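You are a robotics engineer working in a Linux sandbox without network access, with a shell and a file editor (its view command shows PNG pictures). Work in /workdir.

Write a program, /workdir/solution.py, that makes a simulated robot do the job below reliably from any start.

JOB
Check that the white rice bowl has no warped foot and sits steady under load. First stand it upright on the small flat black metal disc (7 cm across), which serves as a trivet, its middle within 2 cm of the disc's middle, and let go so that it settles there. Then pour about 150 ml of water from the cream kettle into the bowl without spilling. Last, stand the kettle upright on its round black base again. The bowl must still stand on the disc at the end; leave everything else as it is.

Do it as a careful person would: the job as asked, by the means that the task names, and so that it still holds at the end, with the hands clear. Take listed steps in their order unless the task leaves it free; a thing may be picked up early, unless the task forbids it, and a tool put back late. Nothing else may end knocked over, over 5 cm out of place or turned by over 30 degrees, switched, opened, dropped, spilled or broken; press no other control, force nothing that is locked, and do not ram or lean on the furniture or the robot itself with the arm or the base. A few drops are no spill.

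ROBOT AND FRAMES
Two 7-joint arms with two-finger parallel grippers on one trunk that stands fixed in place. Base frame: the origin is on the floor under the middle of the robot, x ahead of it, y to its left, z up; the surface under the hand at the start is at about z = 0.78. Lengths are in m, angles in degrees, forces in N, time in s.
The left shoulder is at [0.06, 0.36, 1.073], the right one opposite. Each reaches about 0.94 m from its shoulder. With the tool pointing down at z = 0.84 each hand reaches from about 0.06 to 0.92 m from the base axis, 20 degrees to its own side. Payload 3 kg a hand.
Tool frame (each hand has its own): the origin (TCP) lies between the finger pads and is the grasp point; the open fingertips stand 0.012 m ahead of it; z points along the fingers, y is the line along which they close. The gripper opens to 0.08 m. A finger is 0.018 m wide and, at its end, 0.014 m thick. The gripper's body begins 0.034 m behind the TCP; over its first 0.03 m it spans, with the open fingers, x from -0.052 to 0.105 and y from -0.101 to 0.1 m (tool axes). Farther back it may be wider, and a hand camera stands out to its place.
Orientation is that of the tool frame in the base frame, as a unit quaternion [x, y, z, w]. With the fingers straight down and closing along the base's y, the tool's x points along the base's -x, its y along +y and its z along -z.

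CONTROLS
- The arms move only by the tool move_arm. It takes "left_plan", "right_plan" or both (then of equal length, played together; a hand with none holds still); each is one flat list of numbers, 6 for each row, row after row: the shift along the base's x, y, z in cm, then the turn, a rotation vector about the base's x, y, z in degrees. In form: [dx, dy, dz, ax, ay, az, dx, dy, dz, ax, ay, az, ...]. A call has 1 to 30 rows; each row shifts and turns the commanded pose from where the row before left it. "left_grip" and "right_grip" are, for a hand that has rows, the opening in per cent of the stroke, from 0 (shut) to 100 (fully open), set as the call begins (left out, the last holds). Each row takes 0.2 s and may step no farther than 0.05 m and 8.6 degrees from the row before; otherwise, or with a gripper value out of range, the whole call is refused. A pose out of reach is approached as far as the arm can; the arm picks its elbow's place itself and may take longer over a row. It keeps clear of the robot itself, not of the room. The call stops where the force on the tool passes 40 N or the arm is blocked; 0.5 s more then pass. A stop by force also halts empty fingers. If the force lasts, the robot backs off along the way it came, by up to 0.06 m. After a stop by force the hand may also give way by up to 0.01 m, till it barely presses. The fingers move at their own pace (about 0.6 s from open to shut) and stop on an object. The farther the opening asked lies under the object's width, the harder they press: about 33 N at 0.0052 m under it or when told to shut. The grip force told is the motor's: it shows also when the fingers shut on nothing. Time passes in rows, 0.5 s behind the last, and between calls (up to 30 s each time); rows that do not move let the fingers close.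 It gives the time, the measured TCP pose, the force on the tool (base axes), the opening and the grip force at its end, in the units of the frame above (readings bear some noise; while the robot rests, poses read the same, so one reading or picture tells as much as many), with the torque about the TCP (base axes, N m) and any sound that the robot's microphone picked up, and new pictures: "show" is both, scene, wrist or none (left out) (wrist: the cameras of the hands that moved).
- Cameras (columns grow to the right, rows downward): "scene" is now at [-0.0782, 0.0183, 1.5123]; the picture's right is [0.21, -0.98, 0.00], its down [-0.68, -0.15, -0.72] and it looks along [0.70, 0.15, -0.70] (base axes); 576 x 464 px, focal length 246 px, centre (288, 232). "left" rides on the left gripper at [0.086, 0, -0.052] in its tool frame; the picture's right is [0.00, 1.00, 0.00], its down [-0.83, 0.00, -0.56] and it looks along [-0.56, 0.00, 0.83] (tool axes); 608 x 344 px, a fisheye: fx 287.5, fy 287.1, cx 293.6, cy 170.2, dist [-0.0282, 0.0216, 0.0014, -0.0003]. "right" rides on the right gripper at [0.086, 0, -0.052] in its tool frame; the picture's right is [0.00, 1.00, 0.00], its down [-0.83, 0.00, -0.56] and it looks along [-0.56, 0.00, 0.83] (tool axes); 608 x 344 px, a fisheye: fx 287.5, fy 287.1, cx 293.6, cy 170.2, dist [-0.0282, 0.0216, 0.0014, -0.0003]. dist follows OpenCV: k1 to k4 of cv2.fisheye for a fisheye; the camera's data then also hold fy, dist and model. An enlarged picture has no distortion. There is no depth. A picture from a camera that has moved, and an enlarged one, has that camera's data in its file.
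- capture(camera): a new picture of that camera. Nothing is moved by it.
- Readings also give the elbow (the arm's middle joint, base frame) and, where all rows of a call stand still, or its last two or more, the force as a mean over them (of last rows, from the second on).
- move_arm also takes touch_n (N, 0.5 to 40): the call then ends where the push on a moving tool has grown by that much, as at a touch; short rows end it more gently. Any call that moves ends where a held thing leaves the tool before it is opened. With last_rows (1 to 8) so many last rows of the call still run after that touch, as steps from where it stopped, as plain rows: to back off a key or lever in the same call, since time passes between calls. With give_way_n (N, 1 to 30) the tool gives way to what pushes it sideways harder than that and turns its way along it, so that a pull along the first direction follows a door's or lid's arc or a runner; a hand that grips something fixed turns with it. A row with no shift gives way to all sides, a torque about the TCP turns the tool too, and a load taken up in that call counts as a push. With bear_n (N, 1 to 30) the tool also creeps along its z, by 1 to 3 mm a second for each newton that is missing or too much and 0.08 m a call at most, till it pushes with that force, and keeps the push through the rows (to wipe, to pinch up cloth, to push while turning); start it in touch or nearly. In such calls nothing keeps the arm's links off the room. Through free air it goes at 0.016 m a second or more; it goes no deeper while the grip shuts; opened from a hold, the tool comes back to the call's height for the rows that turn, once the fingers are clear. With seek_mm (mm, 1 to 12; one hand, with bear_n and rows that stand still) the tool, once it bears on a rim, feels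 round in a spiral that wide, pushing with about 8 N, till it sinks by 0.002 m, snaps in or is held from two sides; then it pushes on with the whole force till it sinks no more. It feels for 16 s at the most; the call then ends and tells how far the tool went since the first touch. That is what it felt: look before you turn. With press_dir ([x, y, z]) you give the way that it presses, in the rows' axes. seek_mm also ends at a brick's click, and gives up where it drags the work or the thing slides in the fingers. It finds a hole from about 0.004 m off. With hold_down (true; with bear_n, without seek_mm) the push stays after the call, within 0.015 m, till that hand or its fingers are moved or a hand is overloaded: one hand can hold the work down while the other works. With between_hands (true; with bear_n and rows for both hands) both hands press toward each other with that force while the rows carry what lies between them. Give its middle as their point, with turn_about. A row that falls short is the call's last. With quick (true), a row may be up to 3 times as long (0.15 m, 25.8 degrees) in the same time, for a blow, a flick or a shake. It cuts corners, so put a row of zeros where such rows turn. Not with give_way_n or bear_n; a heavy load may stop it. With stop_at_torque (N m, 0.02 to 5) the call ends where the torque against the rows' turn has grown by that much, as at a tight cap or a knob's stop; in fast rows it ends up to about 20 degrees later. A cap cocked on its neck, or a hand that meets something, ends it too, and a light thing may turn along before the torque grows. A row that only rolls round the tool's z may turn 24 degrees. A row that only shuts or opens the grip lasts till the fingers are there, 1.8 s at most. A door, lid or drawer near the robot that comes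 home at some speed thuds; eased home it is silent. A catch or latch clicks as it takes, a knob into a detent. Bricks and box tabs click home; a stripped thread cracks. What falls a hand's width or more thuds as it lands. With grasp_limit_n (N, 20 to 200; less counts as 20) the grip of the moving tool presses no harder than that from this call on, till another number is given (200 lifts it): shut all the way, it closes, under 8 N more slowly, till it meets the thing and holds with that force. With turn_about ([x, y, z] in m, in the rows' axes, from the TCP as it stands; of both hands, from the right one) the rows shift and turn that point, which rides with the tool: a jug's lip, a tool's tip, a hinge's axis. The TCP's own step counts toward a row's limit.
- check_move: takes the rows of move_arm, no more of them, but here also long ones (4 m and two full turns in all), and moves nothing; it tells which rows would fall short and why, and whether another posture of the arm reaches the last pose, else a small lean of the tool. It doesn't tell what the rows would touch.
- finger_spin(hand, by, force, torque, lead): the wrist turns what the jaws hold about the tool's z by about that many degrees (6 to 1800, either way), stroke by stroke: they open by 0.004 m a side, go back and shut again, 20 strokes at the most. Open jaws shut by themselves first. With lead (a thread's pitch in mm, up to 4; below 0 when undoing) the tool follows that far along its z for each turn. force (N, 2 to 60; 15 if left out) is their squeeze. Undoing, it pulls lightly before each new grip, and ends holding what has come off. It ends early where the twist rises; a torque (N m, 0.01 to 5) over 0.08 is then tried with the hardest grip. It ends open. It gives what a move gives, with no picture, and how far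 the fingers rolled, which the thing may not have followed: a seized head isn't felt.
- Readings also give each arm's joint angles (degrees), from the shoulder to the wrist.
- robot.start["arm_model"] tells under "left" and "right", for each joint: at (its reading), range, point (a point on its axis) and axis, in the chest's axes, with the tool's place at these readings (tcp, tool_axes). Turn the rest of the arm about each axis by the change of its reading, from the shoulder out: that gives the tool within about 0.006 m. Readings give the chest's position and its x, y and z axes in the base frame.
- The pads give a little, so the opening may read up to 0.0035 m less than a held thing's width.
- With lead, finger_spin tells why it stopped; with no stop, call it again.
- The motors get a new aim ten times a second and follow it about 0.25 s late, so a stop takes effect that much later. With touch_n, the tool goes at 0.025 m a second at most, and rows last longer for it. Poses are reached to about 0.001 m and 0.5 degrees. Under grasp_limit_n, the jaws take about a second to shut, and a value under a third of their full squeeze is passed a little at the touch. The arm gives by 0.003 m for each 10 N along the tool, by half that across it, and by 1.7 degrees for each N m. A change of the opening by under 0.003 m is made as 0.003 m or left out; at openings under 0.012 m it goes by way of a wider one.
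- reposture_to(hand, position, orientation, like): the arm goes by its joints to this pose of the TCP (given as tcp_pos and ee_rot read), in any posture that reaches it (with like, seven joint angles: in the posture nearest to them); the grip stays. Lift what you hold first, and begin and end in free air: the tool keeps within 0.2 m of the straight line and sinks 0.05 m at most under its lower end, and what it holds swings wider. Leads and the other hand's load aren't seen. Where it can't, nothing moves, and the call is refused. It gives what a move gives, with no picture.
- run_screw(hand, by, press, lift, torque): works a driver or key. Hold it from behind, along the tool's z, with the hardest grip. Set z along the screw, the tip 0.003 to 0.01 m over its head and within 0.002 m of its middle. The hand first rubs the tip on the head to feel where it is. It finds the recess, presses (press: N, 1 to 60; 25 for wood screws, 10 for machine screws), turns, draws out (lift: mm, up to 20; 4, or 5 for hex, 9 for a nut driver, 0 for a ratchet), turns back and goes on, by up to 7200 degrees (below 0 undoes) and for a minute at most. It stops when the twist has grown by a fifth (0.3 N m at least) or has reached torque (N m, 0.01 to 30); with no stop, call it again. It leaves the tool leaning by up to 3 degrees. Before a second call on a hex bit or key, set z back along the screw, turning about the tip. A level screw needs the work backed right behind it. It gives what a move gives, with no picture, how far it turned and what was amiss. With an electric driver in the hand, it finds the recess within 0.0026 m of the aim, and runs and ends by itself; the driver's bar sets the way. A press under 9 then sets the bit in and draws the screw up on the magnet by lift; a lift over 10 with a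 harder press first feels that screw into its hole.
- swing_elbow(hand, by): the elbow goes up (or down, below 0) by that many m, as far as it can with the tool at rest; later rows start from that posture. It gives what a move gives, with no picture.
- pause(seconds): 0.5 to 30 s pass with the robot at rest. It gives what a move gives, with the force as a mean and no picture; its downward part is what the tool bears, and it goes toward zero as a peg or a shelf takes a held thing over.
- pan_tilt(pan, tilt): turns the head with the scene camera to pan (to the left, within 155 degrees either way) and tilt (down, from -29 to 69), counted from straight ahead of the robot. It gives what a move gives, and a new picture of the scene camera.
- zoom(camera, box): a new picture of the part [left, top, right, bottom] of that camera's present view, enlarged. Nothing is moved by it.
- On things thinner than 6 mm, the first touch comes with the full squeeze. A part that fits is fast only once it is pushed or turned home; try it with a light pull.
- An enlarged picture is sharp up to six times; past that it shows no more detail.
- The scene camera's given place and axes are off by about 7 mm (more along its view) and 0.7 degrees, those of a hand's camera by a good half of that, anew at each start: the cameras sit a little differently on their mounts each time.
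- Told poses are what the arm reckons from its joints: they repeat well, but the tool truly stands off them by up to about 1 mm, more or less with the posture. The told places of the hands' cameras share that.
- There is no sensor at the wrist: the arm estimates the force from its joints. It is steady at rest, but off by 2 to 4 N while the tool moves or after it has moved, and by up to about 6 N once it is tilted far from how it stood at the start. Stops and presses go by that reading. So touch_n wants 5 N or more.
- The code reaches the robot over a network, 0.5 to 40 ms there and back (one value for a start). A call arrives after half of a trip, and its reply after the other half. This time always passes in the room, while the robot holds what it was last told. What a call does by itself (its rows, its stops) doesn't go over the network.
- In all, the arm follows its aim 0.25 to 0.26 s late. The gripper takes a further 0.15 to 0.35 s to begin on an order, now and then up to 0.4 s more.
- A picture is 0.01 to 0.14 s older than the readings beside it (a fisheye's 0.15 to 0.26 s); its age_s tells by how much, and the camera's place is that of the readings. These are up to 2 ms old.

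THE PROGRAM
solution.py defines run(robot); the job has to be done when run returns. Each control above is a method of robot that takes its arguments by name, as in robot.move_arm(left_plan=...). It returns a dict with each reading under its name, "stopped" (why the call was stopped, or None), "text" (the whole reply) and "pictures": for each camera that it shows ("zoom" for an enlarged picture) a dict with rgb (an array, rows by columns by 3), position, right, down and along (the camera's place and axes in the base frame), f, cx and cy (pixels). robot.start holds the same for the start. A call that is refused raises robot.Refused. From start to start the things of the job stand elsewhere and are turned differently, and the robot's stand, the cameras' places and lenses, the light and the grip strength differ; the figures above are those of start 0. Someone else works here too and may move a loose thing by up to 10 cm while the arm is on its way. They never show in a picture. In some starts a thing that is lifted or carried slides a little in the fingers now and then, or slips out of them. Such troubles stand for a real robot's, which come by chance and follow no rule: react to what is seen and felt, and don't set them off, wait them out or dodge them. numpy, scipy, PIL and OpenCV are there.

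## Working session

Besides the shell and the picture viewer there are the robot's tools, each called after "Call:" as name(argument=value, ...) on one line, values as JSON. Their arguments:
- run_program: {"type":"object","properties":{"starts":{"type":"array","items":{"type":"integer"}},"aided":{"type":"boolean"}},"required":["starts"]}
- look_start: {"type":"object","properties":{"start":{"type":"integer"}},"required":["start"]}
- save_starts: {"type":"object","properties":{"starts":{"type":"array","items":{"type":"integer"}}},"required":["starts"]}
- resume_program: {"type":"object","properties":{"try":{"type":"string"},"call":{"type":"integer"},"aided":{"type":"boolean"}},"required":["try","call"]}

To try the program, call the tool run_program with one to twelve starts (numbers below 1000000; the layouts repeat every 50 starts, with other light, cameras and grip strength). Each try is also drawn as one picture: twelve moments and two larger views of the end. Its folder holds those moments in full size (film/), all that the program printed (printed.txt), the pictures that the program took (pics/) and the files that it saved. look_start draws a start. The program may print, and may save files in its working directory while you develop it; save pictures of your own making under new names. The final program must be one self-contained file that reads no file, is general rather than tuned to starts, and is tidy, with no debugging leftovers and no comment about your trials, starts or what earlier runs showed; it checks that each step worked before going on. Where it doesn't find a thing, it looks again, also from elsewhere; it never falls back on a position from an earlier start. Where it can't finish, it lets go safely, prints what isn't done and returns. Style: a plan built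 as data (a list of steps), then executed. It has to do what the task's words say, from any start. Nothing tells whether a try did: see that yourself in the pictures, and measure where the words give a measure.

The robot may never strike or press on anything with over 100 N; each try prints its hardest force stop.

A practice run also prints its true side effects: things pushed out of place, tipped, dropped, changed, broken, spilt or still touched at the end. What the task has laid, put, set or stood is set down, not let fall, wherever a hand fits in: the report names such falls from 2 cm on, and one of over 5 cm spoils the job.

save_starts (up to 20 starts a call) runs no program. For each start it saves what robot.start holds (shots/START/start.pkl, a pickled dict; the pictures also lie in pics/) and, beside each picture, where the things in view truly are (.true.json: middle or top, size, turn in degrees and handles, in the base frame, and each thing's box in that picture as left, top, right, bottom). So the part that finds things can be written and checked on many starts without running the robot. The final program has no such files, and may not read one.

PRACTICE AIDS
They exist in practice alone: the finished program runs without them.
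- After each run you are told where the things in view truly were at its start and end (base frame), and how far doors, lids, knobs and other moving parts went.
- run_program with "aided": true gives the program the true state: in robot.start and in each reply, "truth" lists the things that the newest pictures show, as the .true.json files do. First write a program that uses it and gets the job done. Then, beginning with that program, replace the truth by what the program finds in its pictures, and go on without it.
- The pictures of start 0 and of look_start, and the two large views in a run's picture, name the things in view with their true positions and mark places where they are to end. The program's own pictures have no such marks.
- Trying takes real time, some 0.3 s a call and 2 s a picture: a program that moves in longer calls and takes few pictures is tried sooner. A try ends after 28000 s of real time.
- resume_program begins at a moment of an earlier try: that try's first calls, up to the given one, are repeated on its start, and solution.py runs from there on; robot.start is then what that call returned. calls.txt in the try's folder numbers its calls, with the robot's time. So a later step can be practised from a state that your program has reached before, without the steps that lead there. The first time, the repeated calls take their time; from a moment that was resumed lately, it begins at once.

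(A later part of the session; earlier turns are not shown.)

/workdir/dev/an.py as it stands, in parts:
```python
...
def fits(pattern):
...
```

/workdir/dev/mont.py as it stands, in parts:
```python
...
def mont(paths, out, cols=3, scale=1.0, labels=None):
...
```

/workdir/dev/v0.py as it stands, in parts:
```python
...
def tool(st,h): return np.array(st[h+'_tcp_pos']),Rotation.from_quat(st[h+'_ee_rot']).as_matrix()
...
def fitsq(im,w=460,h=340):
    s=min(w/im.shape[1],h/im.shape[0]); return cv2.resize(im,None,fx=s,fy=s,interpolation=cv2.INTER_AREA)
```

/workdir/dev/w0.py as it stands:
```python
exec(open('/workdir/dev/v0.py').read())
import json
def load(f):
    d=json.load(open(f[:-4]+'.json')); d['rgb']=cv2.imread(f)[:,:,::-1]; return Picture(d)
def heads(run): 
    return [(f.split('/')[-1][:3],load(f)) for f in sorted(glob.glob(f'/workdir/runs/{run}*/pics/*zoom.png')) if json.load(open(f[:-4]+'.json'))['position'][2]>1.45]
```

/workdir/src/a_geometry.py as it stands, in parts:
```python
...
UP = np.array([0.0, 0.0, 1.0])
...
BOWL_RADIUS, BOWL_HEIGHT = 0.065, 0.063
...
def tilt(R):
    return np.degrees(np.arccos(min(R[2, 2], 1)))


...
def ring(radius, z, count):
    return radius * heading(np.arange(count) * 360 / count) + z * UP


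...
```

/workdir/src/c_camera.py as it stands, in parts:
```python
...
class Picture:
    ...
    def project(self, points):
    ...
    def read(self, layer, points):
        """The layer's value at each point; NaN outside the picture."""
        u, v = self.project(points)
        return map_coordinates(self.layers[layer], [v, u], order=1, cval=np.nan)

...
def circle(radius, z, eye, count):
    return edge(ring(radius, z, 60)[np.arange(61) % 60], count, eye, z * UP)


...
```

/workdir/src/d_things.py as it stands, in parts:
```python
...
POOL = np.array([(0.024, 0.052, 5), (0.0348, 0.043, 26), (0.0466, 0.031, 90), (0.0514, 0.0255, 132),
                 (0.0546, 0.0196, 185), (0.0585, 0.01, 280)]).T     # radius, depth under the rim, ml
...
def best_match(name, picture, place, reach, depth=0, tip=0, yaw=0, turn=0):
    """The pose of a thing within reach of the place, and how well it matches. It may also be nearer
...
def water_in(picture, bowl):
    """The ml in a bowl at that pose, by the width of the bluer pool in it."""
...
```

View /tmp/m.png

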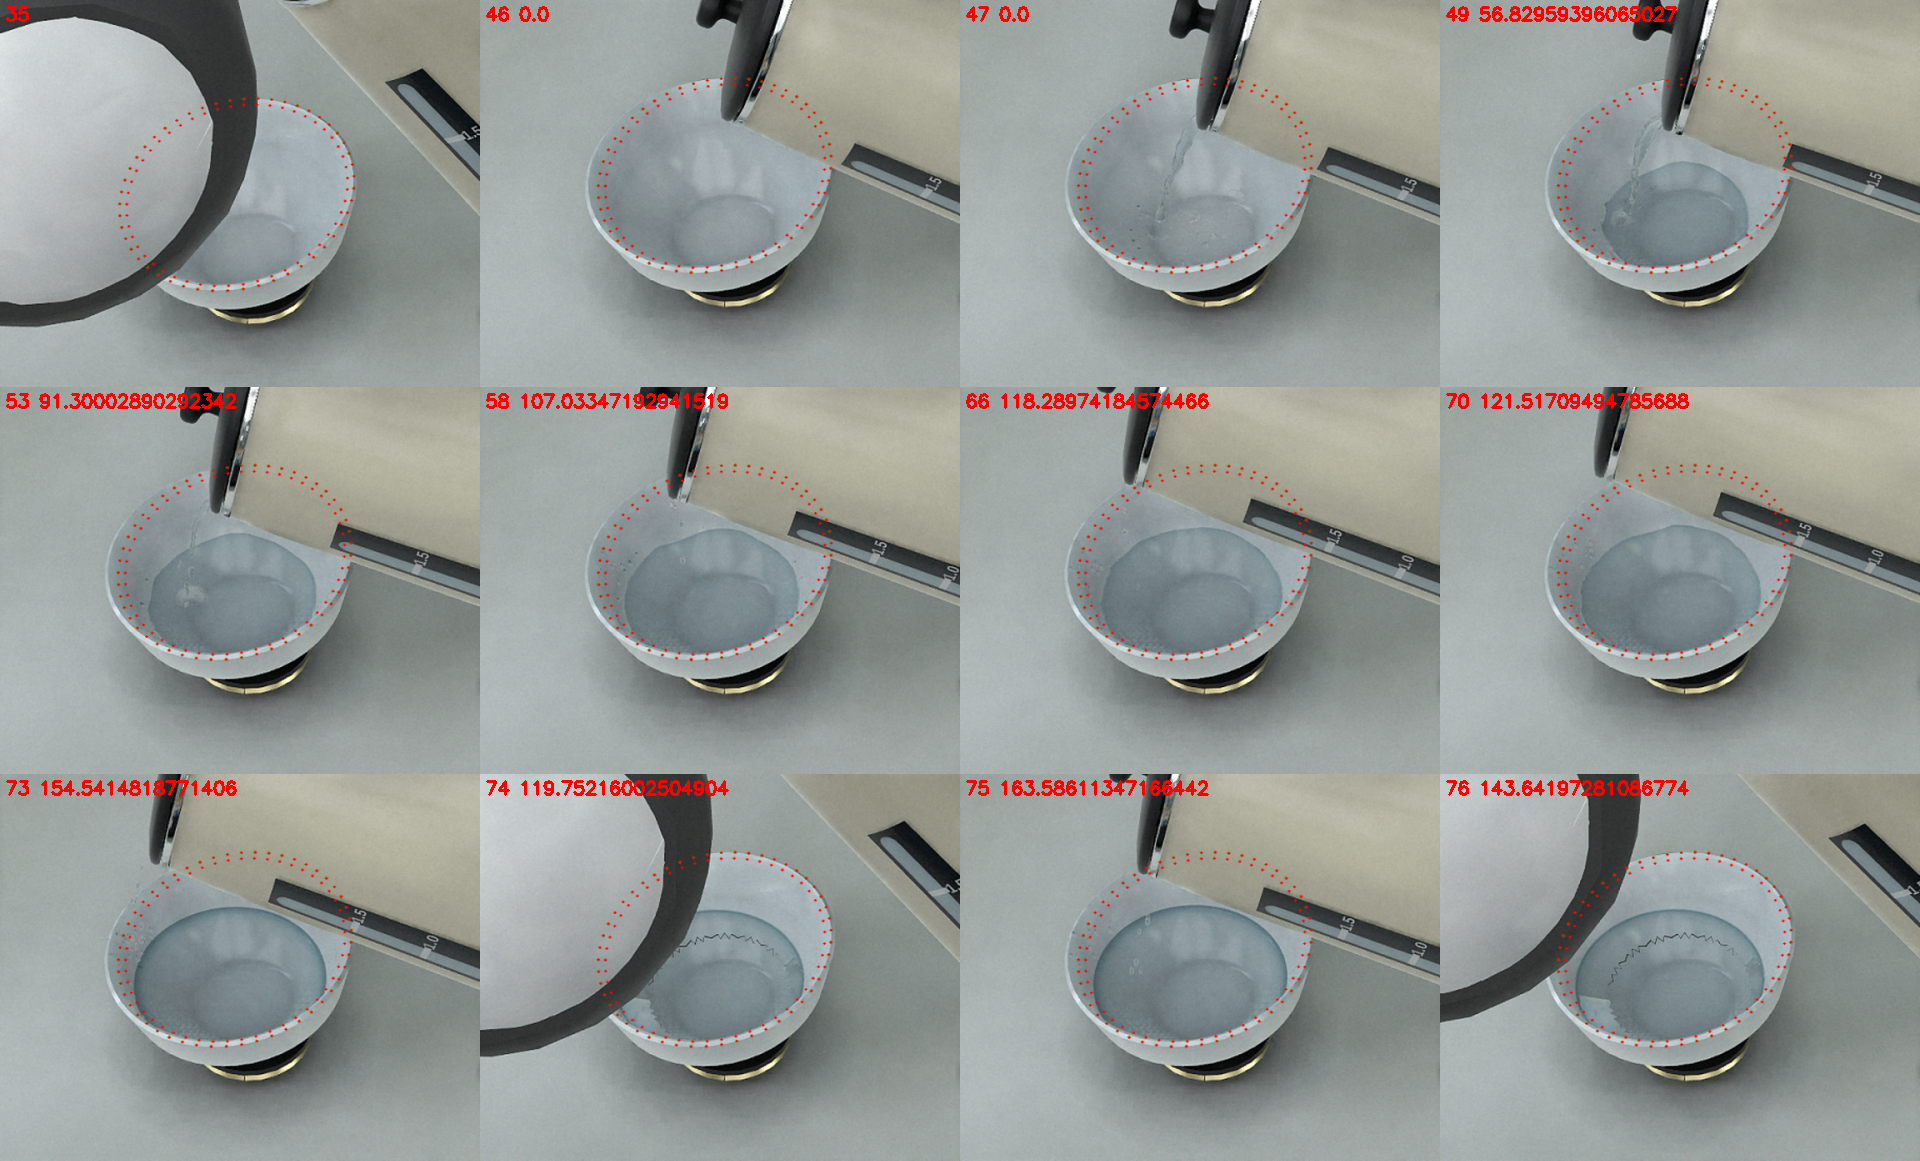

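```bash
cd /workdir; export OMP_NUM_THREADS=1; cat > /tmp/t1.py <<'E'
exec(open('/workdir/dev/an.py').read())
E=fits('023')
good=[e for e in E if e['i']==15][0]['result'][:2]
for e in E:
    if e['tag']=='water':
        p,R=tool(e['rd'],'left'); k=e['T']['kettle']; b=e['T']['rice bowl']
        try: w=water_in(e['P'],good)
        except Trouble: w=-1
        print(e['i'],e['rd']['t'],'%.1f'%np.degrees(np.arctan2(-R[2,2],R[2,0])),k['tilt'],((np.array(k['centre'])-p)@R*1000).round(),((np.array(k['handles'][0])-p)@R*1000).round(),np.round(e['rd']['left_ft_force'],1),e['rd']['left_opening'],'%.0f'%w,b['centre'],b['tilt'])
E
python /tmp/t1.py | sed -n '4,60p' | awk 'NR<12||NR%2==0||NR>33'
```

```text
40 171.9 57.1 66 [-19.  -0.  71.] [  9.  -1. -19.] [ -0.1  -0.1 -14. ] 0.0 0 [0.479, 0.117, 0.828] 5
41 173.1 60.1 66 [-16.  -0.  73.] [  9.  -0. -19.] [ -0.4   1.  -12.9] 0.0 0 [0.479, 0.117, 0.828] 5
42 174.4 63.3 67 [-13.   1.  74.] [  8.  -1. -19.] [  0.5   0.  -14.3] 0.0 0 [0.479, 0.117, 0.828] 5
43 175.8 66.1 66 [-8.  0. 74.] [  8.  -0. -19.] [  0.3  -0.6 -13.3] 0.0 0 [0.479, 0.117, 0.828] 5
44 177.0 69.1 67 [-4. -0. 75.] [  6.  -0. -19.] [  1.   -1.3 -14.7] 0.0 0 [0.479, 0.117, 0.828] 5
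45 178.4 72.2 69 [-3.  0. 75.] [  6.   0. -19.] [  0.3   0.  -13.1] 0.0 0 [0.479, 0.117, 0.828] 5
46 179.8 75.1 72 [-3.  0. 75.] [  7.  -0. -19.] [  1.   -1.2 -13.7] 0.0 0 [0.479, 0.117, 0.828] 5
47 181.0 78.1 74 [-3. -1. 76.] [  7.  -0. -19.] [  0.3  -0.8 -12.9] 0.0 0 [0.479, 0.117, 0.828] 5
48 182.4 80.8 76 [-2. -1. 76.] [  7.   0. -19.] [ -1.1   0.  -13.9] 0.0 27 [0.479, 0.118, 0.828] 5
49 183.2 82.0 76 [ 0. -1. 75.] [  5.  -0. -20.] [ -0.2  -2.2 -13.4] 0.0 46 [0.479, 0.118, 0.828] 5
50 183.9 82.8 76 [ 3. -1. 75.] [  6.   0. -20.] [  0.2  -0.6 -12.7] 0.0 62 [0.479, 0.118, 0.828] 5
51 184.7 83.3 76 [ 2. -1. 75.] [  6.  -0. -20.] [ -0.5  -1.6 -13. ] 0.0 66 [0.479, 0.118, 0.828] 5
53 186.3 84.9 77 [ 3. -0. 74.] [  6.  -1. -20.] [ -0.5  -1.7 -12.9] 0.0 78 [0.479, 0.118, 0.828] 5
55 187.9 85.7 78 [ 3. -1. 74.] [  5.   0. -20.] [ -1.2  -1.8 -12.2] 0.0 82 [0.479, 0.118, 0.828] 5
57 189.4 86.6 77 [ 5. -1. 74.] [  5.  -0. -20.] [ -1.5  -1.7 -11.7] 0.0 89 [0.479, 0.118, 0.828] 5
59 191.0 87.5 76 [ 8. -1. 74.] [  5.  -0. -20.] [ -0.7  -1.4 -13.2] 0.0 87 [0.479, 0.118, 0.828] 5
61 192.6 88.1 75 [11. -1. 74.] [  4.  -0. -22.] [ -0.3  -0.4 -10.5] 0.0 91 [0.479, 0.118, 0.828] 5
63 194.1 88.9 75 [12. -1. 73.] [  4.  -0. -22.] [  0.   -0.1 -11.5] 0.0 94 [0.479, 0.118, 0.828] 5
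65 195.7 89.4 75 [13. -1. 73.] [  4.  -0. -21.] [ -0.7  -0.4 -11. ] 0.0 94 [0.479, 0.118, 0.828] 5
67 197.3 90.0 75 [13.  0. 73.] [  3.  -0. -21.] [ -0.4  -1.5 -12.5] 0.0 93 [0.479, 0.118, 0.828] 5
69 198.9 90.7 76 [13.  0. 73.] [  4.  -0. -22.] [ -1.5  -0.8 -12.6] 0.0 93 [0.479, 0.118, 0.828] 5
71 200.5 91.3 76 [14.  0. 73.] [  4.  -1. -22.] [-0.8 -1.4 -6.2] 0.0 113 [0.479, 0.118, 0.828] 5
73 202.0 91.9 76 [14.  0. 73.] [  3.   0. -22.] [ 0.6 -1.1 -6.5] 0.0 124 [0.479, 0.118, 0.828] 5
74 209.2 35.1 44 [-21.   0.  71.] [  9.   0. -19.] [ -0.1  -0.8 -12.9] 0.0 109 [0.479, 0.118, 0.828] 5
75 217.2 89.5 76 [10.  0. 73.] [  4.  -1. -21.] [  0.2  -1.  -12.5] 0.0 128 [0.479, 0.118, 0.828] 5
76 224.0 36.1 45 [-20.  -0.  71.] [  9.  -0. -19.] [  0.9   0.5 -12.4] 0.0 120 [0.479, 0.118, 0.828] 5
```

```bash
cd /workdir; for r in 012 013 014 015 016 017; do echo == $r; cut -c1-170 runs/${r}_start3/printed.txt | tail -12; done
```

```text
== 012
76 [0.1, 0.7, -13.6] [0.41, -0.23, -0.17] 70 [0.833, 1.108] -0.0 {'centre': [0.483, 0.117, 0.828], 'tilt': 5, 'foot_top_z': [0.789, 0.867]} 
78 [-0.9, 0.1, -14.5] [0.42, -0.5, -0.22] 72 [0.839, 1.11] -0.0 {'centre': [0.483, 0.117, 0.828], 'tilt': 5, 'foot_top_z': [0.789, 0.867]} 
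80 [-0.2, -1.0, -15.2] [0.58, -0.32, -0.01] 73 [0.844, 1.11] -0.0 {'centre': [0.483, 0.117, 0.828], 'tilt': 5, 'foot_top_z': [0.789, 0.867]} 
82 [0.5, -1.1, -13.4] [0.41, -0.22, -0.02] 76 [0.85, 1.112] -0.0 {'centre': [0.483, 0.117, 0.828], 'tilt': 5, 'foot_top_z': [0.789, 0.867]} 
83 [0.6, -1.8, -13.1] [0.61, -0.32, -0.03] 76 [0.852, 1.112] -0.0 {'centre': [0.483, 0.117, 0.828], 'tilt': 5, 'foot_top_z': [0.789, 0.867]} 
84 [-0.8, -0.5, -13.2] [0.58, -0.26, -0.14] 78 [0.854, 1.112] -0.0 {'centre': [0.483, 0.117, 0.828], 'tilt': 5, 'foot_top_z': [0.789, 0.867]} 
85 [-0.2, -0.4, -13.2] [0.5, -0.41, 0.02] 78 [0.858, 1.113] -0.0 {'centre': [0.483, 0.117, 0.828], 'tilt': 5, 'foot_top_z': [0.789, 0.867]} 
86 [-0.9, 0.5, -13.7] [0.35, -0.54, -0.14] 79 [0.86, 1.112] -0.0 {'centre': [0.483, 0.117, 0.828], 'tilt': 5, 'foot_top_z': [0.789, 0.867]} 
87 [-0.9, 0.8, -13.4] [0.24, -0.38, -0.11] 80 [0.863, 1.113] -0.0 {'centre': [0.483, 0.117, 0.828], 'tilt': 5, 'foot_top_z': [0.789, 0.867]} 
88 [-0.3, 1.5, -12.5] [0.14, -0.47, 0.02] 81 [0.865, 1.112] -0.0 {'centre': [0.483, 0.117, 0.828], 'tilt': 5, 'foot_top_z': [0.789, 0.867]} 
== 013
85 143.3 [-0.43, 0.46, -14.31] [-0.5, 0.5, -14.1] [0.37, -0.39, -0.15]
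85 148.8 [-0.46, 0.48, -14.14] [-0.4, 0.5, -14.1] [0.37, -0.39, -0.15]
88.5 151.6 [1.31, -0.39, -13.28] [1.3, -0.4, -13.3] [0.57, -0.32, -0.01]
88.5 152.6 [1.31, -0.4, -13.16] [1.3, -0.4, -13.2] [0.57, -0.31, 0.0]
88.5 154.2 [1.34, -0.4, -13.06] [1.4, -0.4, -13.0] [0.56, -0.31, -0.01]
88.5 156.7 [1.4, -0.4, -12.98] [1.4, -0.4, -13.0] [0.55, -0.3, 0.0]
88.5 162.3 [1.42, -0.4, -12.91] [1.4, -0.4, -12.9] [0.56, -0.31, 0.0]
92 164.4 [-1.24, -0.37, -11.6] [-1.2, -0.3, -11.5] [0.51, -0.53, 0.02]
92 165.5 [-1.22, -0.36, -11.49] [-1.2, -0.4, -11.5] [0.51, -0.51, 0.01]
92 167.0 [-1.2, -0.37, -11.39] [-1.2, -0.3, -11.3] [0.5, -0.52, 0.0]
92 169.6 [-1.16, -0.38, -11.25] [-1.2, -0.4, -11.2] [0.49, -0.52, 0.01]
92 175.1 [-1.17, -0.39, -11.16] [-1.2, -0.3, -11.2] [0.5, -0.51, 0.01]
== 014
Traceback (most recent call last):
  File "solution.py", line 312, in run
    print(z['t'],z['pictures']['zoom']['age_s'],z['right_ft_force'][2],z2['t'],z2['right_ft_force'][2],rep['t'],rep['right_mean force'][2],rep['right_ft_force'][2])
          ~^^^^^
KeyError: 't'
== 015
0.216 141.9 -12.25 -12.3
0.219 142.9 -12.2 -12.2
0.199 144.0 -12.15 -12.1
0.202 145.1 -12.1 -12.2
0.205 146.2 -12.07 -12.0
0.218 147.2 -12.04 -12.0
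0.221 148.3 -12.03 -12.0
0.224 149.4 -12.03 -12.0
0.204 153.0 -12.0 -12.0
0.206 156.5 -11.98 -11.9
0.218 160.1 -12.01 -12.0
0.221 163.7 -12.02 -12.1
== 016
== 017
weigh [-15.53, -13.93, -14.05, -13.58, -12.66, -14.55] [-1.1, 0.83, -14.55]
80.0 [-33.  -6.  -6.  -5.  -4.  -4.  -1.   0.] 11.1
81.0 [-21. -14. -12. -11.  -8.  -6.  -2.   0.] 11.2
82.0 [-56. -15.  -8.  -6.  -4.  -1.  -2.   0.] 11.1
83.0 [-65. -16. -10.  -9.  -7.  -4.  -3.   0.] 11.2
84.0 [-45. -27. -20. -18. -14.  -9.  -5.   0.] 11.1
85.0 [242.  -4. -19. -13.  -8.  -5.  -2.   0.] 11.2
86.0 [-26.  -8.  -7.  -5.  -2.  -1.   1.   0.] 11.1
87.0 [-17.  -3.  -1.   0.   0.   0.   0.   0.] 11.1
weigh [-11.8, -13.71, -11.53, -12.12] [-0.47, 1.64, -12.12]
```

```bash
cd /workdir; export OMP_NUM_THREADS=1; cat runs/015_start3/printed.txt | cut -c1-100 | tr '\n' '|'; tail -50 runs/015_start3/calls.txt | cut -c1-110 | head -24; cat > /tmp/t1.py <<'E'
exec(open('/workdir/dev/w0.py').read())
for run in ('015','016','017'):
    H=heads(run); 
    if not H: continue
    b=best_match('bowl',H[-1][1],np.array([0.483,0.117,0.7965]),0.03,0.06,10); print(run,b[0],b[2],tilt(b[1]))
    out=[]
    for n,P in H:
        try: out.append('%s:%.0f'%(n,water_in(P,b[:2])))
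        except Trouble: out.append(n+':x')
    print(*out)
E
python /tmp/t1.py
```

```text
136.5 [-0.2, -0.3, -13.0]|0.197 137.6 -12.87 -12.7|0.21 138.6 -12.62 -12.6|0.223 139.7 -12.44 -12.4|0.203 140.8 -12.32 -12.3|0.216 141.9 -12.25 -12.3|0.219 142.9 -12.2 -12.2|0.199 144.0 -12.15 -12.1|0.202 145.1 -12.1 -12.2|0.205 146.2 -12.07 -12.0|0.218 147.2 -12.04 -12.0|0.221 148.3 -12.03 -12.0|0.224 149.4 -12.03 -12.0|0.204 153.0 -12.0 -12.0|0.206 156.5 -11.98 -11.9|0.218 160.1 -12.01 -12.0|0.221 163.7 -12.02 -12.1|97 139.7 s pause
98 139.7 s zoom
99 139.8 s zoom
100 140.8 s pause
101 140.8 s zoom
102 140.8 s zoom
103 141.9 s pause
104 141.9 s zoom
105 141.9 s zoom
106 142.9 s pause
107 143.0 s zoom
108 143.0 s zoom
109 144.0 s pause
110 144.0 s zoom
111 144.1 s zoom
112 145.1 s pause
113 145.1 s zoom
114 145.1 s zoom
115 146.2 s pause
116 146.2 s zoom
117 146.2 s zoom
118 147.2 s pause
119 147.3 s zoom
120 147.3 s zoom
015 [0.4653 0.1281 0.8098] 0.5880754089355469 4.843341884530355
111:0 114:33 117:110 120:109 123:110 127:124 130:121 133:122 136:125 139:122 142:124 145:122 149:127 152:126 155:134 159:132 162:131 166:177
016 [0.4905 0.1415 0.7751] 0.36618143717447915 1.8042076220211212
111:0 128:43 145:115 162:135 178:176
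017 [0.4659 0.1285 0.8091] 0.5700855509440104 4.876449595865244
123:0 209:135
```

```bash
cd /workdir; export OMP_NUM_THREADS=1; cat > /tmp/t1.py <<'E'
exec(open('/workdir/dev/w0.py').read())
H=heads('015'); b=best_match('bowl',H[-1][1],np.array([0.483,0.117,0.7965]),0.03,0.06,10)
ims=[];L=[]
for n,P in H:
    if n in('114','117','120','123','127','133','145','155','162','166'):
        u,v=P.project(b[0]+0.04*UP); im=np.asarray(P.data['rgb'])[:,:,::-1]; h=0.08*P.data['f']/np.linalg.norm(b[0]-P.eye)
        ims.append(fitsq(im[max(0,int(v-h)):int(v+h),max(0,int(u-h)):int(u+h)],380,380)); L.append(n)
mont(ims,'/tmp/m.png',5,labels=L)
E
python /tmp/t1.py; sed -n '86,97p' runs/015_start3/calls.txt; ls runs/015_start3/pics | grep png | tr '\n' ' '
```

```text
86 134.9 s zoom
87 135.0 s zoom
88 136.5 s move_arm
89 136.5 s zoom
90 136.5 s zoom
91 137.6 s pause
92 137.6 s zoom
93 137.6 s zoom
94 138.6 s pause
95 138.7 s zoom
96 138.7 s zoom
97 139.7 s pause
106_zoom.png 107_left.png 108_scene.png 110_zoom.png 111_zoom.png 113_zoom.png 114_zoom.png 116_zoom.png 117_zoom.png 119_zoom.png 120_zoom.png 122_zoom.png 123_zoom.png 126_zoom.png 127_zoom.png 129_zoom.png 130_zoom.png 132_zoom.png 133_zoom.png 135_zoom.png 136_zoom.png 138_zoom.png 139_zoom.png 141_zoom.png 142_zoom.png 144_zoom.png 145_zoom.png 148_zoom.png 149_zoom.png 151_zoom.png 152_zoom.png 154_zoom.png 155_zoom.png 158_zoom.png 159_zoom.png 161_zoom.png 162_zoom.png 166_zoom.png 167_left.png 168_zoom.png 169_left.png 170_zoom.png 171_left.png 172_zoom.png 173_left.png 175_zoom.png 
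```

View /tmp/m.png

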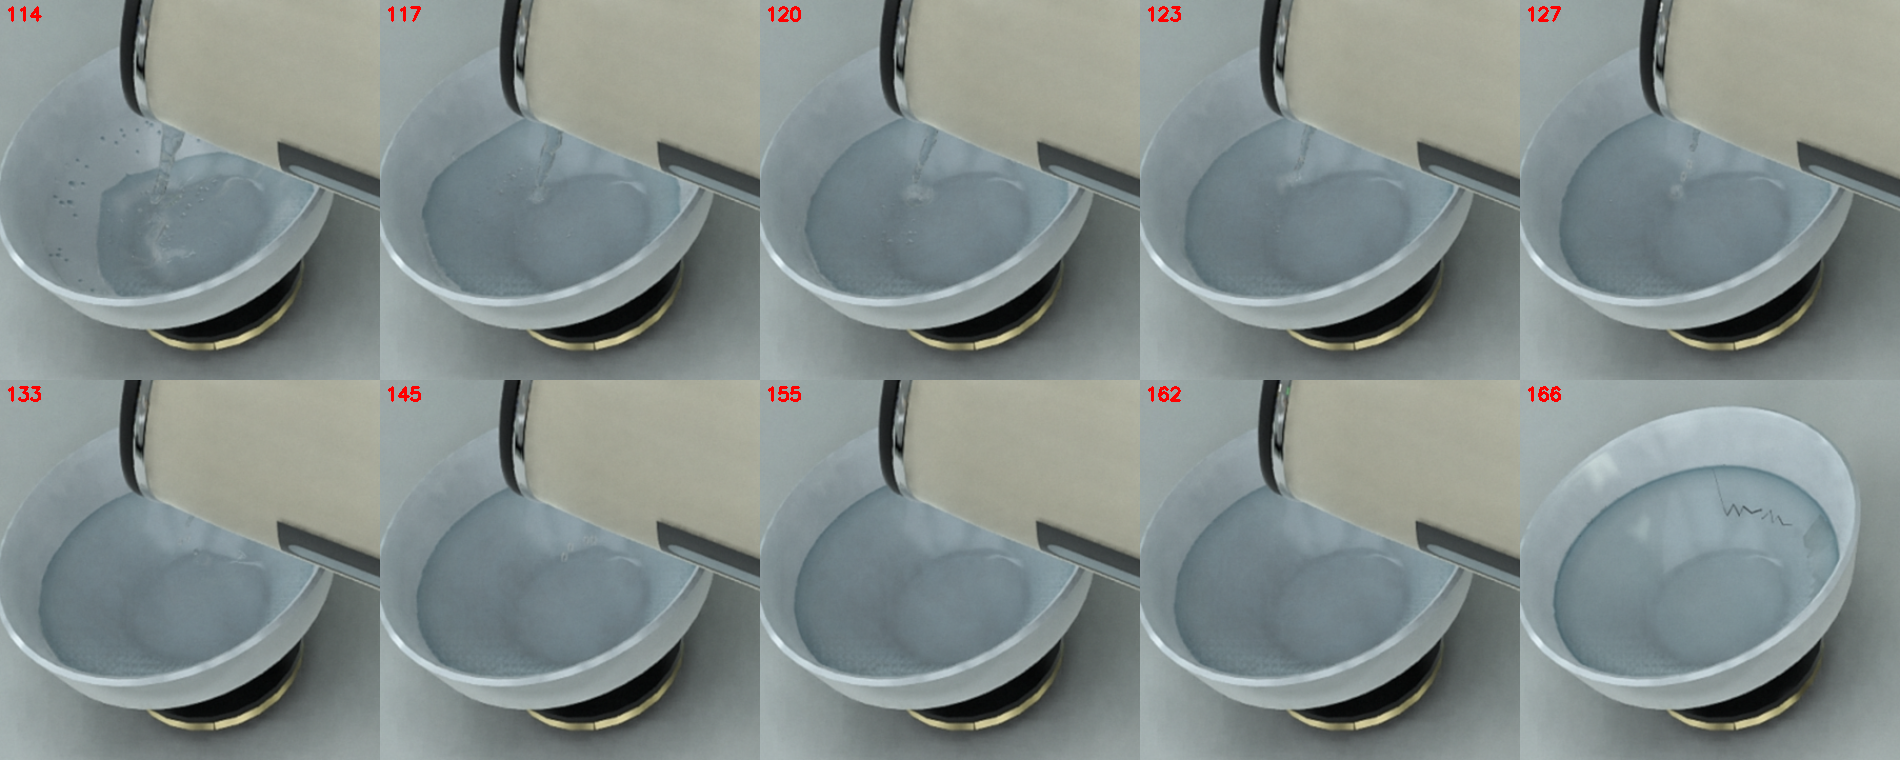

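```bash
cd /workdir; tail -14 runs/015_start3/calls.txt | tr '\n' '|'; ls -t dev/e*.py; cat dev/e8.py | head -60; echo ------; cat dev/e9.py | head -50
```

```text
133 160.1 s pause|134 160.1 s zoom|135 160.2 s zoom|136 163.7 s pause|137 167.8 s move_arm|138 167.8 s zoom|139 169.2 s move_arm|140 169.2 s zoom|141 170.5 s move_arm|142 170.6 s zoom|143 173.7 s move_arm|144 173.7 s zoom|145 178.3 s move_arm|146 178.3 s zoom|dev/ed.py
dev/e9.py
dev/e8.py
dev/e7.py
dev/e6.py
dev/e5.py
dev/e4.py
dev/e3.py
dev/e2.py
dev/e1.py
import pickle,sys
sys.path.insert(0,'/workdir/dev')
from cam import project
def zoom_at(robot,cam,pic,P,half):
    uv=project(pic,P); h=half*pic['f']/np.linalg.norm(P-pic['position'])
    return robot.zoom(camera=cam,box=[int(uv[0]-h),int(uv[1]-h),int(uv[0]+h),int(uv[1]+h)])
def run(robot):
    if 'arm_model' not in robot.start:
        robot.start['arm_model']=pickle.load(open('/workdir/shots/3/start.pkl','rb'))['arm_model']
    b=Bot(robot); h='right'
    B=np.array([0.483,0.117,0.83])
    R=tool_axes(-90,80,180); R=tool_axes(-80,100,180)
    view=R@np.array([-0.56,0,0.83]); p=B+0.02*UP-view*0.42-R@np.array([0.086,0,-0.052])
    rep=b.go('left',p,R,show='wrist'); pic={k:(np.array(v) if isinstance(v,list) else v) for k,v in rep['pictures']['left'].items()}
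    py=70; P=np.array([B[0],B[1],0.915])-0.025*heading(py)
    for dip in [76,78,80,82,83,84,85,86,87,88]:
        P[2]=max(0.89,0.93-0.0015*(dip-50))
        b.through(h,*poses(np.array([[*P,py,dip,0]]),LIP),w=0.7,v=0.01)
        zoom_at(robot,'left',pic,B+0.03*UP,0.1)
        rep=b.upd(robot.pause(seconds=2))
        z=b.upd(zoom_at(robot,'left',pic,B+0.03*UP,0.1))
        print(dip,rep['right_ft_force'],rep['right_wrist_torque'],b.T['kettle']['tilt'],b.T['kettle']['foot_top_z'],b.T['kettle lid']['now'],{k:v for k,v in b.T['rice bowl'].items() if k not in('name','size','box','yaw')},rep.get('sound',''))
    pass
------
def run(robot):
    robot.start['arm_model']=pickle.load(open('/workdir/shots/3/start.pkl','rb'))['arm_model']
    b=Bot(robot); h='right'
    B=np.array([0.483,0.117,0.83])
    arr=lambda p:{k:(np.array(v) if isinstance(v,list) else v) for k,v in p.items()}
    sc=arr(robot.capture(camera='scene')['pictures']['scene'])
    py=70; P=np.array([B[0],B[1],0.89])-0.045*heading(py)
    def weigh(n):
        w=[]
        for i in range(n):
            b.through(h,*poses(np.array([[*(P+[0,-0.1,0.1]),py,50,0],[*(P+[0,-0.18,0.15]),py,40,0]]),LIP),w=3,v=0.02)
            w.append(b.upd(robot.pause(seconds=2))['right_mean force'][2])
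        print('weigh',w,b.s['right_mean force'])
    weigh(6); zoom_at(robot,'scene',sc,B+0.02*UP,0.1)
    b.through(h,*poses(np.array([[*P,py,60,0],[*P,py,79,0]]),LIP),w=2,v=0.02)
    for dip in np.arange(80,87.1,1):
        rep=b.through(h,*poses(np.array([[*P,py,dip,0]]),LIP),w=2,v=0.02); t0=rep['t']
        log=[rep['right_ft_force'][2]]
        for s in (0.5,0.5,0.5,0.5,1.5,1.5,2.5):
            rep=b.upd(robot.pause(seconds=s)); log.append(rep['right_mean force'][2])
        print(dip,np.round((np.array(log)-log[-1])*102),round(rep['t']-t0,1))
    robot.pause(seconds=4)
    b.through(h,*poses(np.array([[*P,py,60,0]]),LIP),w=3,v=0.02)
    weigh(4); zoom_at(robot,'scene',sc,B+0.02*UP,0.1)
    R=tool_axes(-80,122,180); view=R@np.array([-0.56,0,0.83]); b.go('left',B+0.02*UP-view*0.3-R@np.array([0.086,0,-0.052]),R); robot.pause(seconds=1); robot.zoom(camera='left',box=[208,85,380,257])
```

```bash
cd /workdir; export OMP_NUM_THREADS=1; cat > /tmp/t1.py <<'E'
exec(open('/workdir/dev/w0.py').read())
exec(open('/workdir/dev/an.py').read())
_s=search; LAST={}
def search(*a,**k):
    r=_s(*a,**k); LAST['r']=r; return r
def draw(P,b,lab):
    w=water_in(P,b); (r,dx,dy),q=LAST['r']; axis=b[1][:,2]; rim=b[0]+BOWL_HEIGHT*axis
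    c=rim+0.035*(axis-UP)+np.array([dx,dy,0])-np.interp(r,*POOL[:2])*axis
    u,v=P.project(b[0]+0.05*UP); h=0.075*P.data['f']/np.linalg.norm(b[0]-P.eye); s=300/h
    M=np.array([[s,0,300-s*u],[0,s,300-s*v]]); im=cv2.warpAffine(np.ascontiguousarray(np.asarray(P.data['rgb'])[:,:,::-1]),M,(600,600),flags=cv2.INTER_CUBIC)
    for pts,col in ((c+ring(r,0,50),(0,0,255)),(b[0]+ring(0.0652,0.062,50)@b[1].T,(0,200,0))):
        for a,bb in zip(*P.project(pts)): cv2.circle(im,(int(round(s*(a-u)+300)),int(round(s*(bb-v)+300))),1,col,-1)
    return im,'%s %.0f r%.1f d%.1f,%.1f q%.2f'%(lab,w,r*1000,dx*1000,dy*1000,q)
R=[]
for run,ns in (('015',('162','166')),('017',('209',))):
    H=heads(run); b=best_match('bowl',H[-1][1],np.array([0.483,0.117,0.7965]),0.03,0.06,10)[:2]
    R+=[draw(P,b,run+'/'+n) for n,P in H if n in ns]
E=fits('023'); e=[e for e in E if e['i']==82][0]
R+=[draw(x['P'],e['result'][:2],'023/%d'%x['i']) for x in E if x['i'] in(70,73,100)]
mont([r[0] for r in R],'/tmp/m.png',3,labels=[r[1] for r in R])
E
python /tmp/t1.py
```

```text
(no output)
```

View /tmp/m.png

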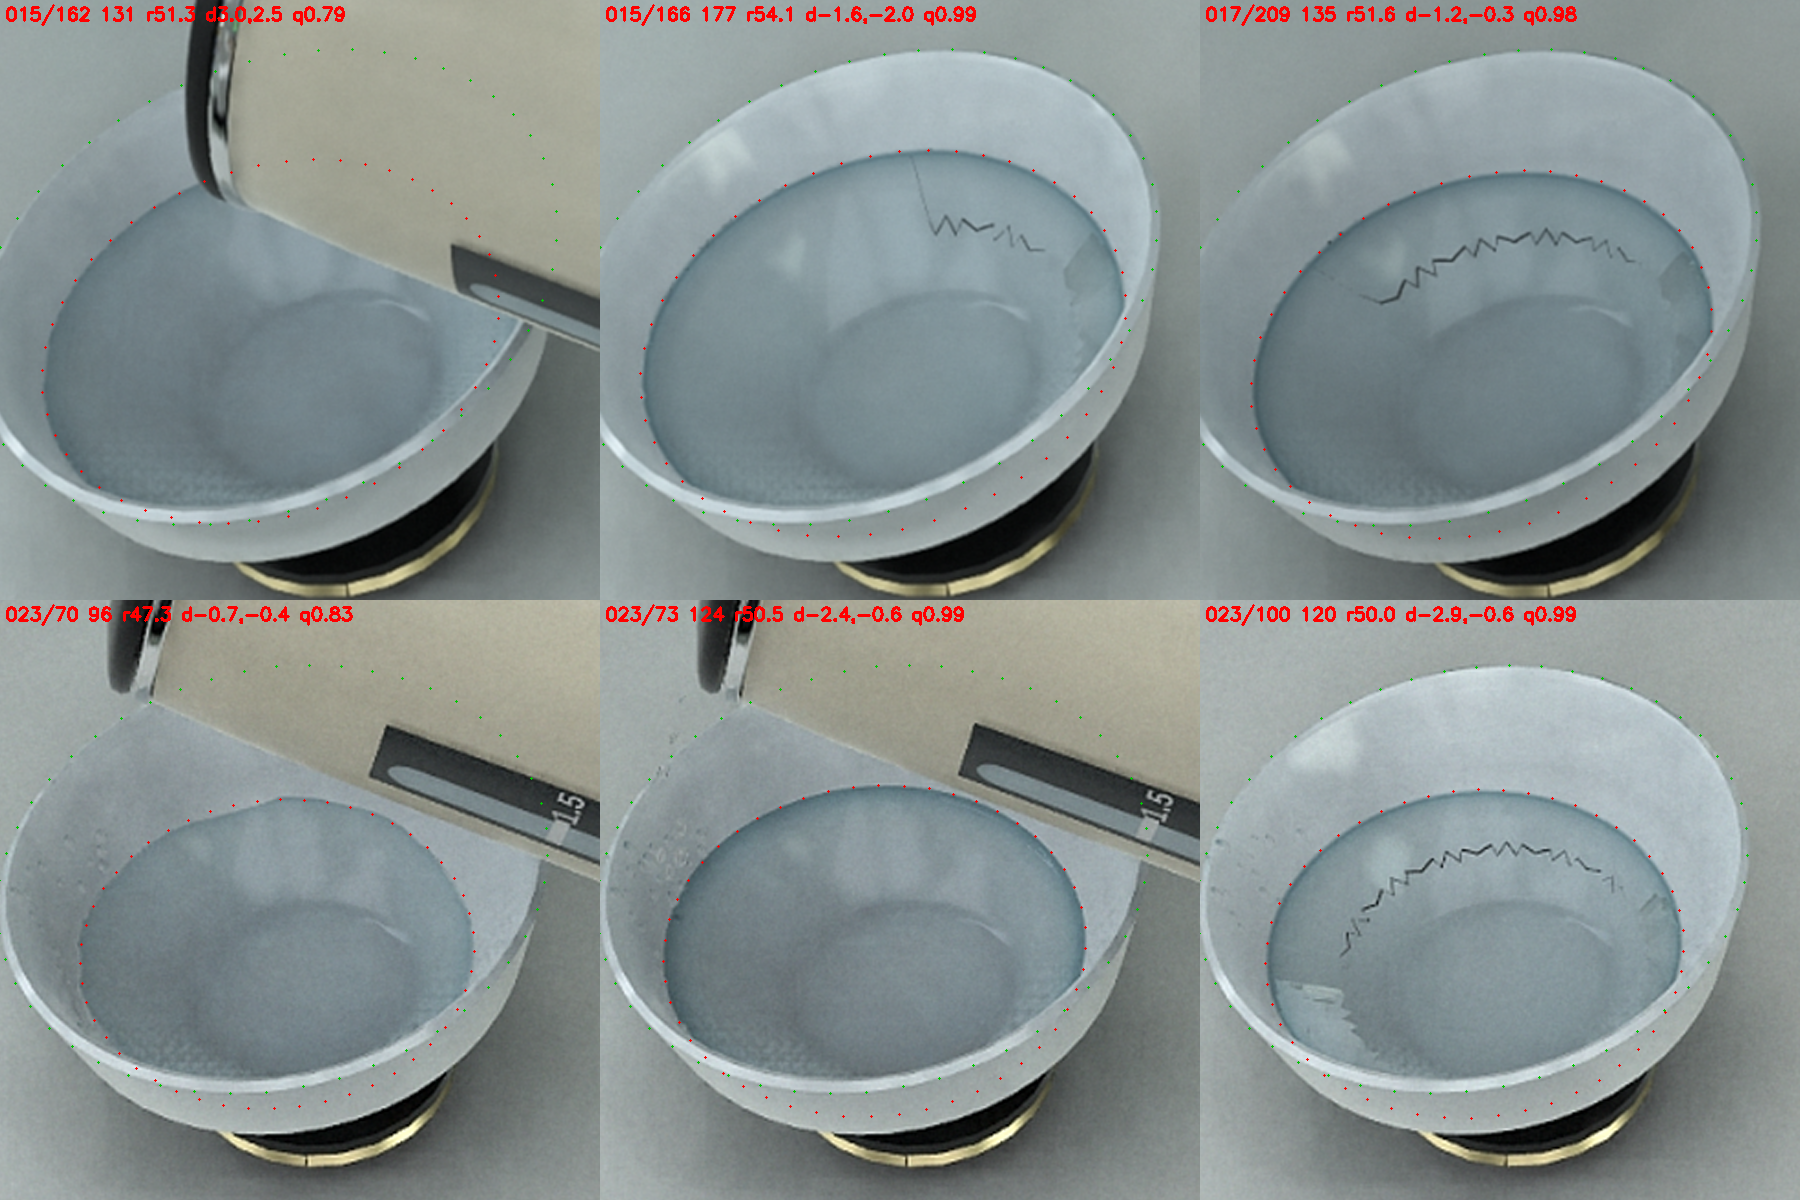

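```bash
cd /workdir; export OMP_NUM_THREADS=1; sed -i '/^R=\[\]/,$d' /tmp/t1.py; cp /tmp/t1.py dev/w1.py; cat >> /tmp/t1.py <<'E'
E=fits('023'); e=[e for e in E if e['i']==82][0]
R=[draw(x['P'],e['result'][:2],'023/%d'%x['i']) for x in E if x['i'] in(52,55,57,60,64,68,69,70,71,72,73,75)]
mont([cv2.resize(r[0],(450,450),interpolation=cv2.INTER_AREA) for r in R],'/tmp/m.png',4,labels=[r[1] for r in R])
E
python /tmp/t1.py
```

```text
(no output)
```

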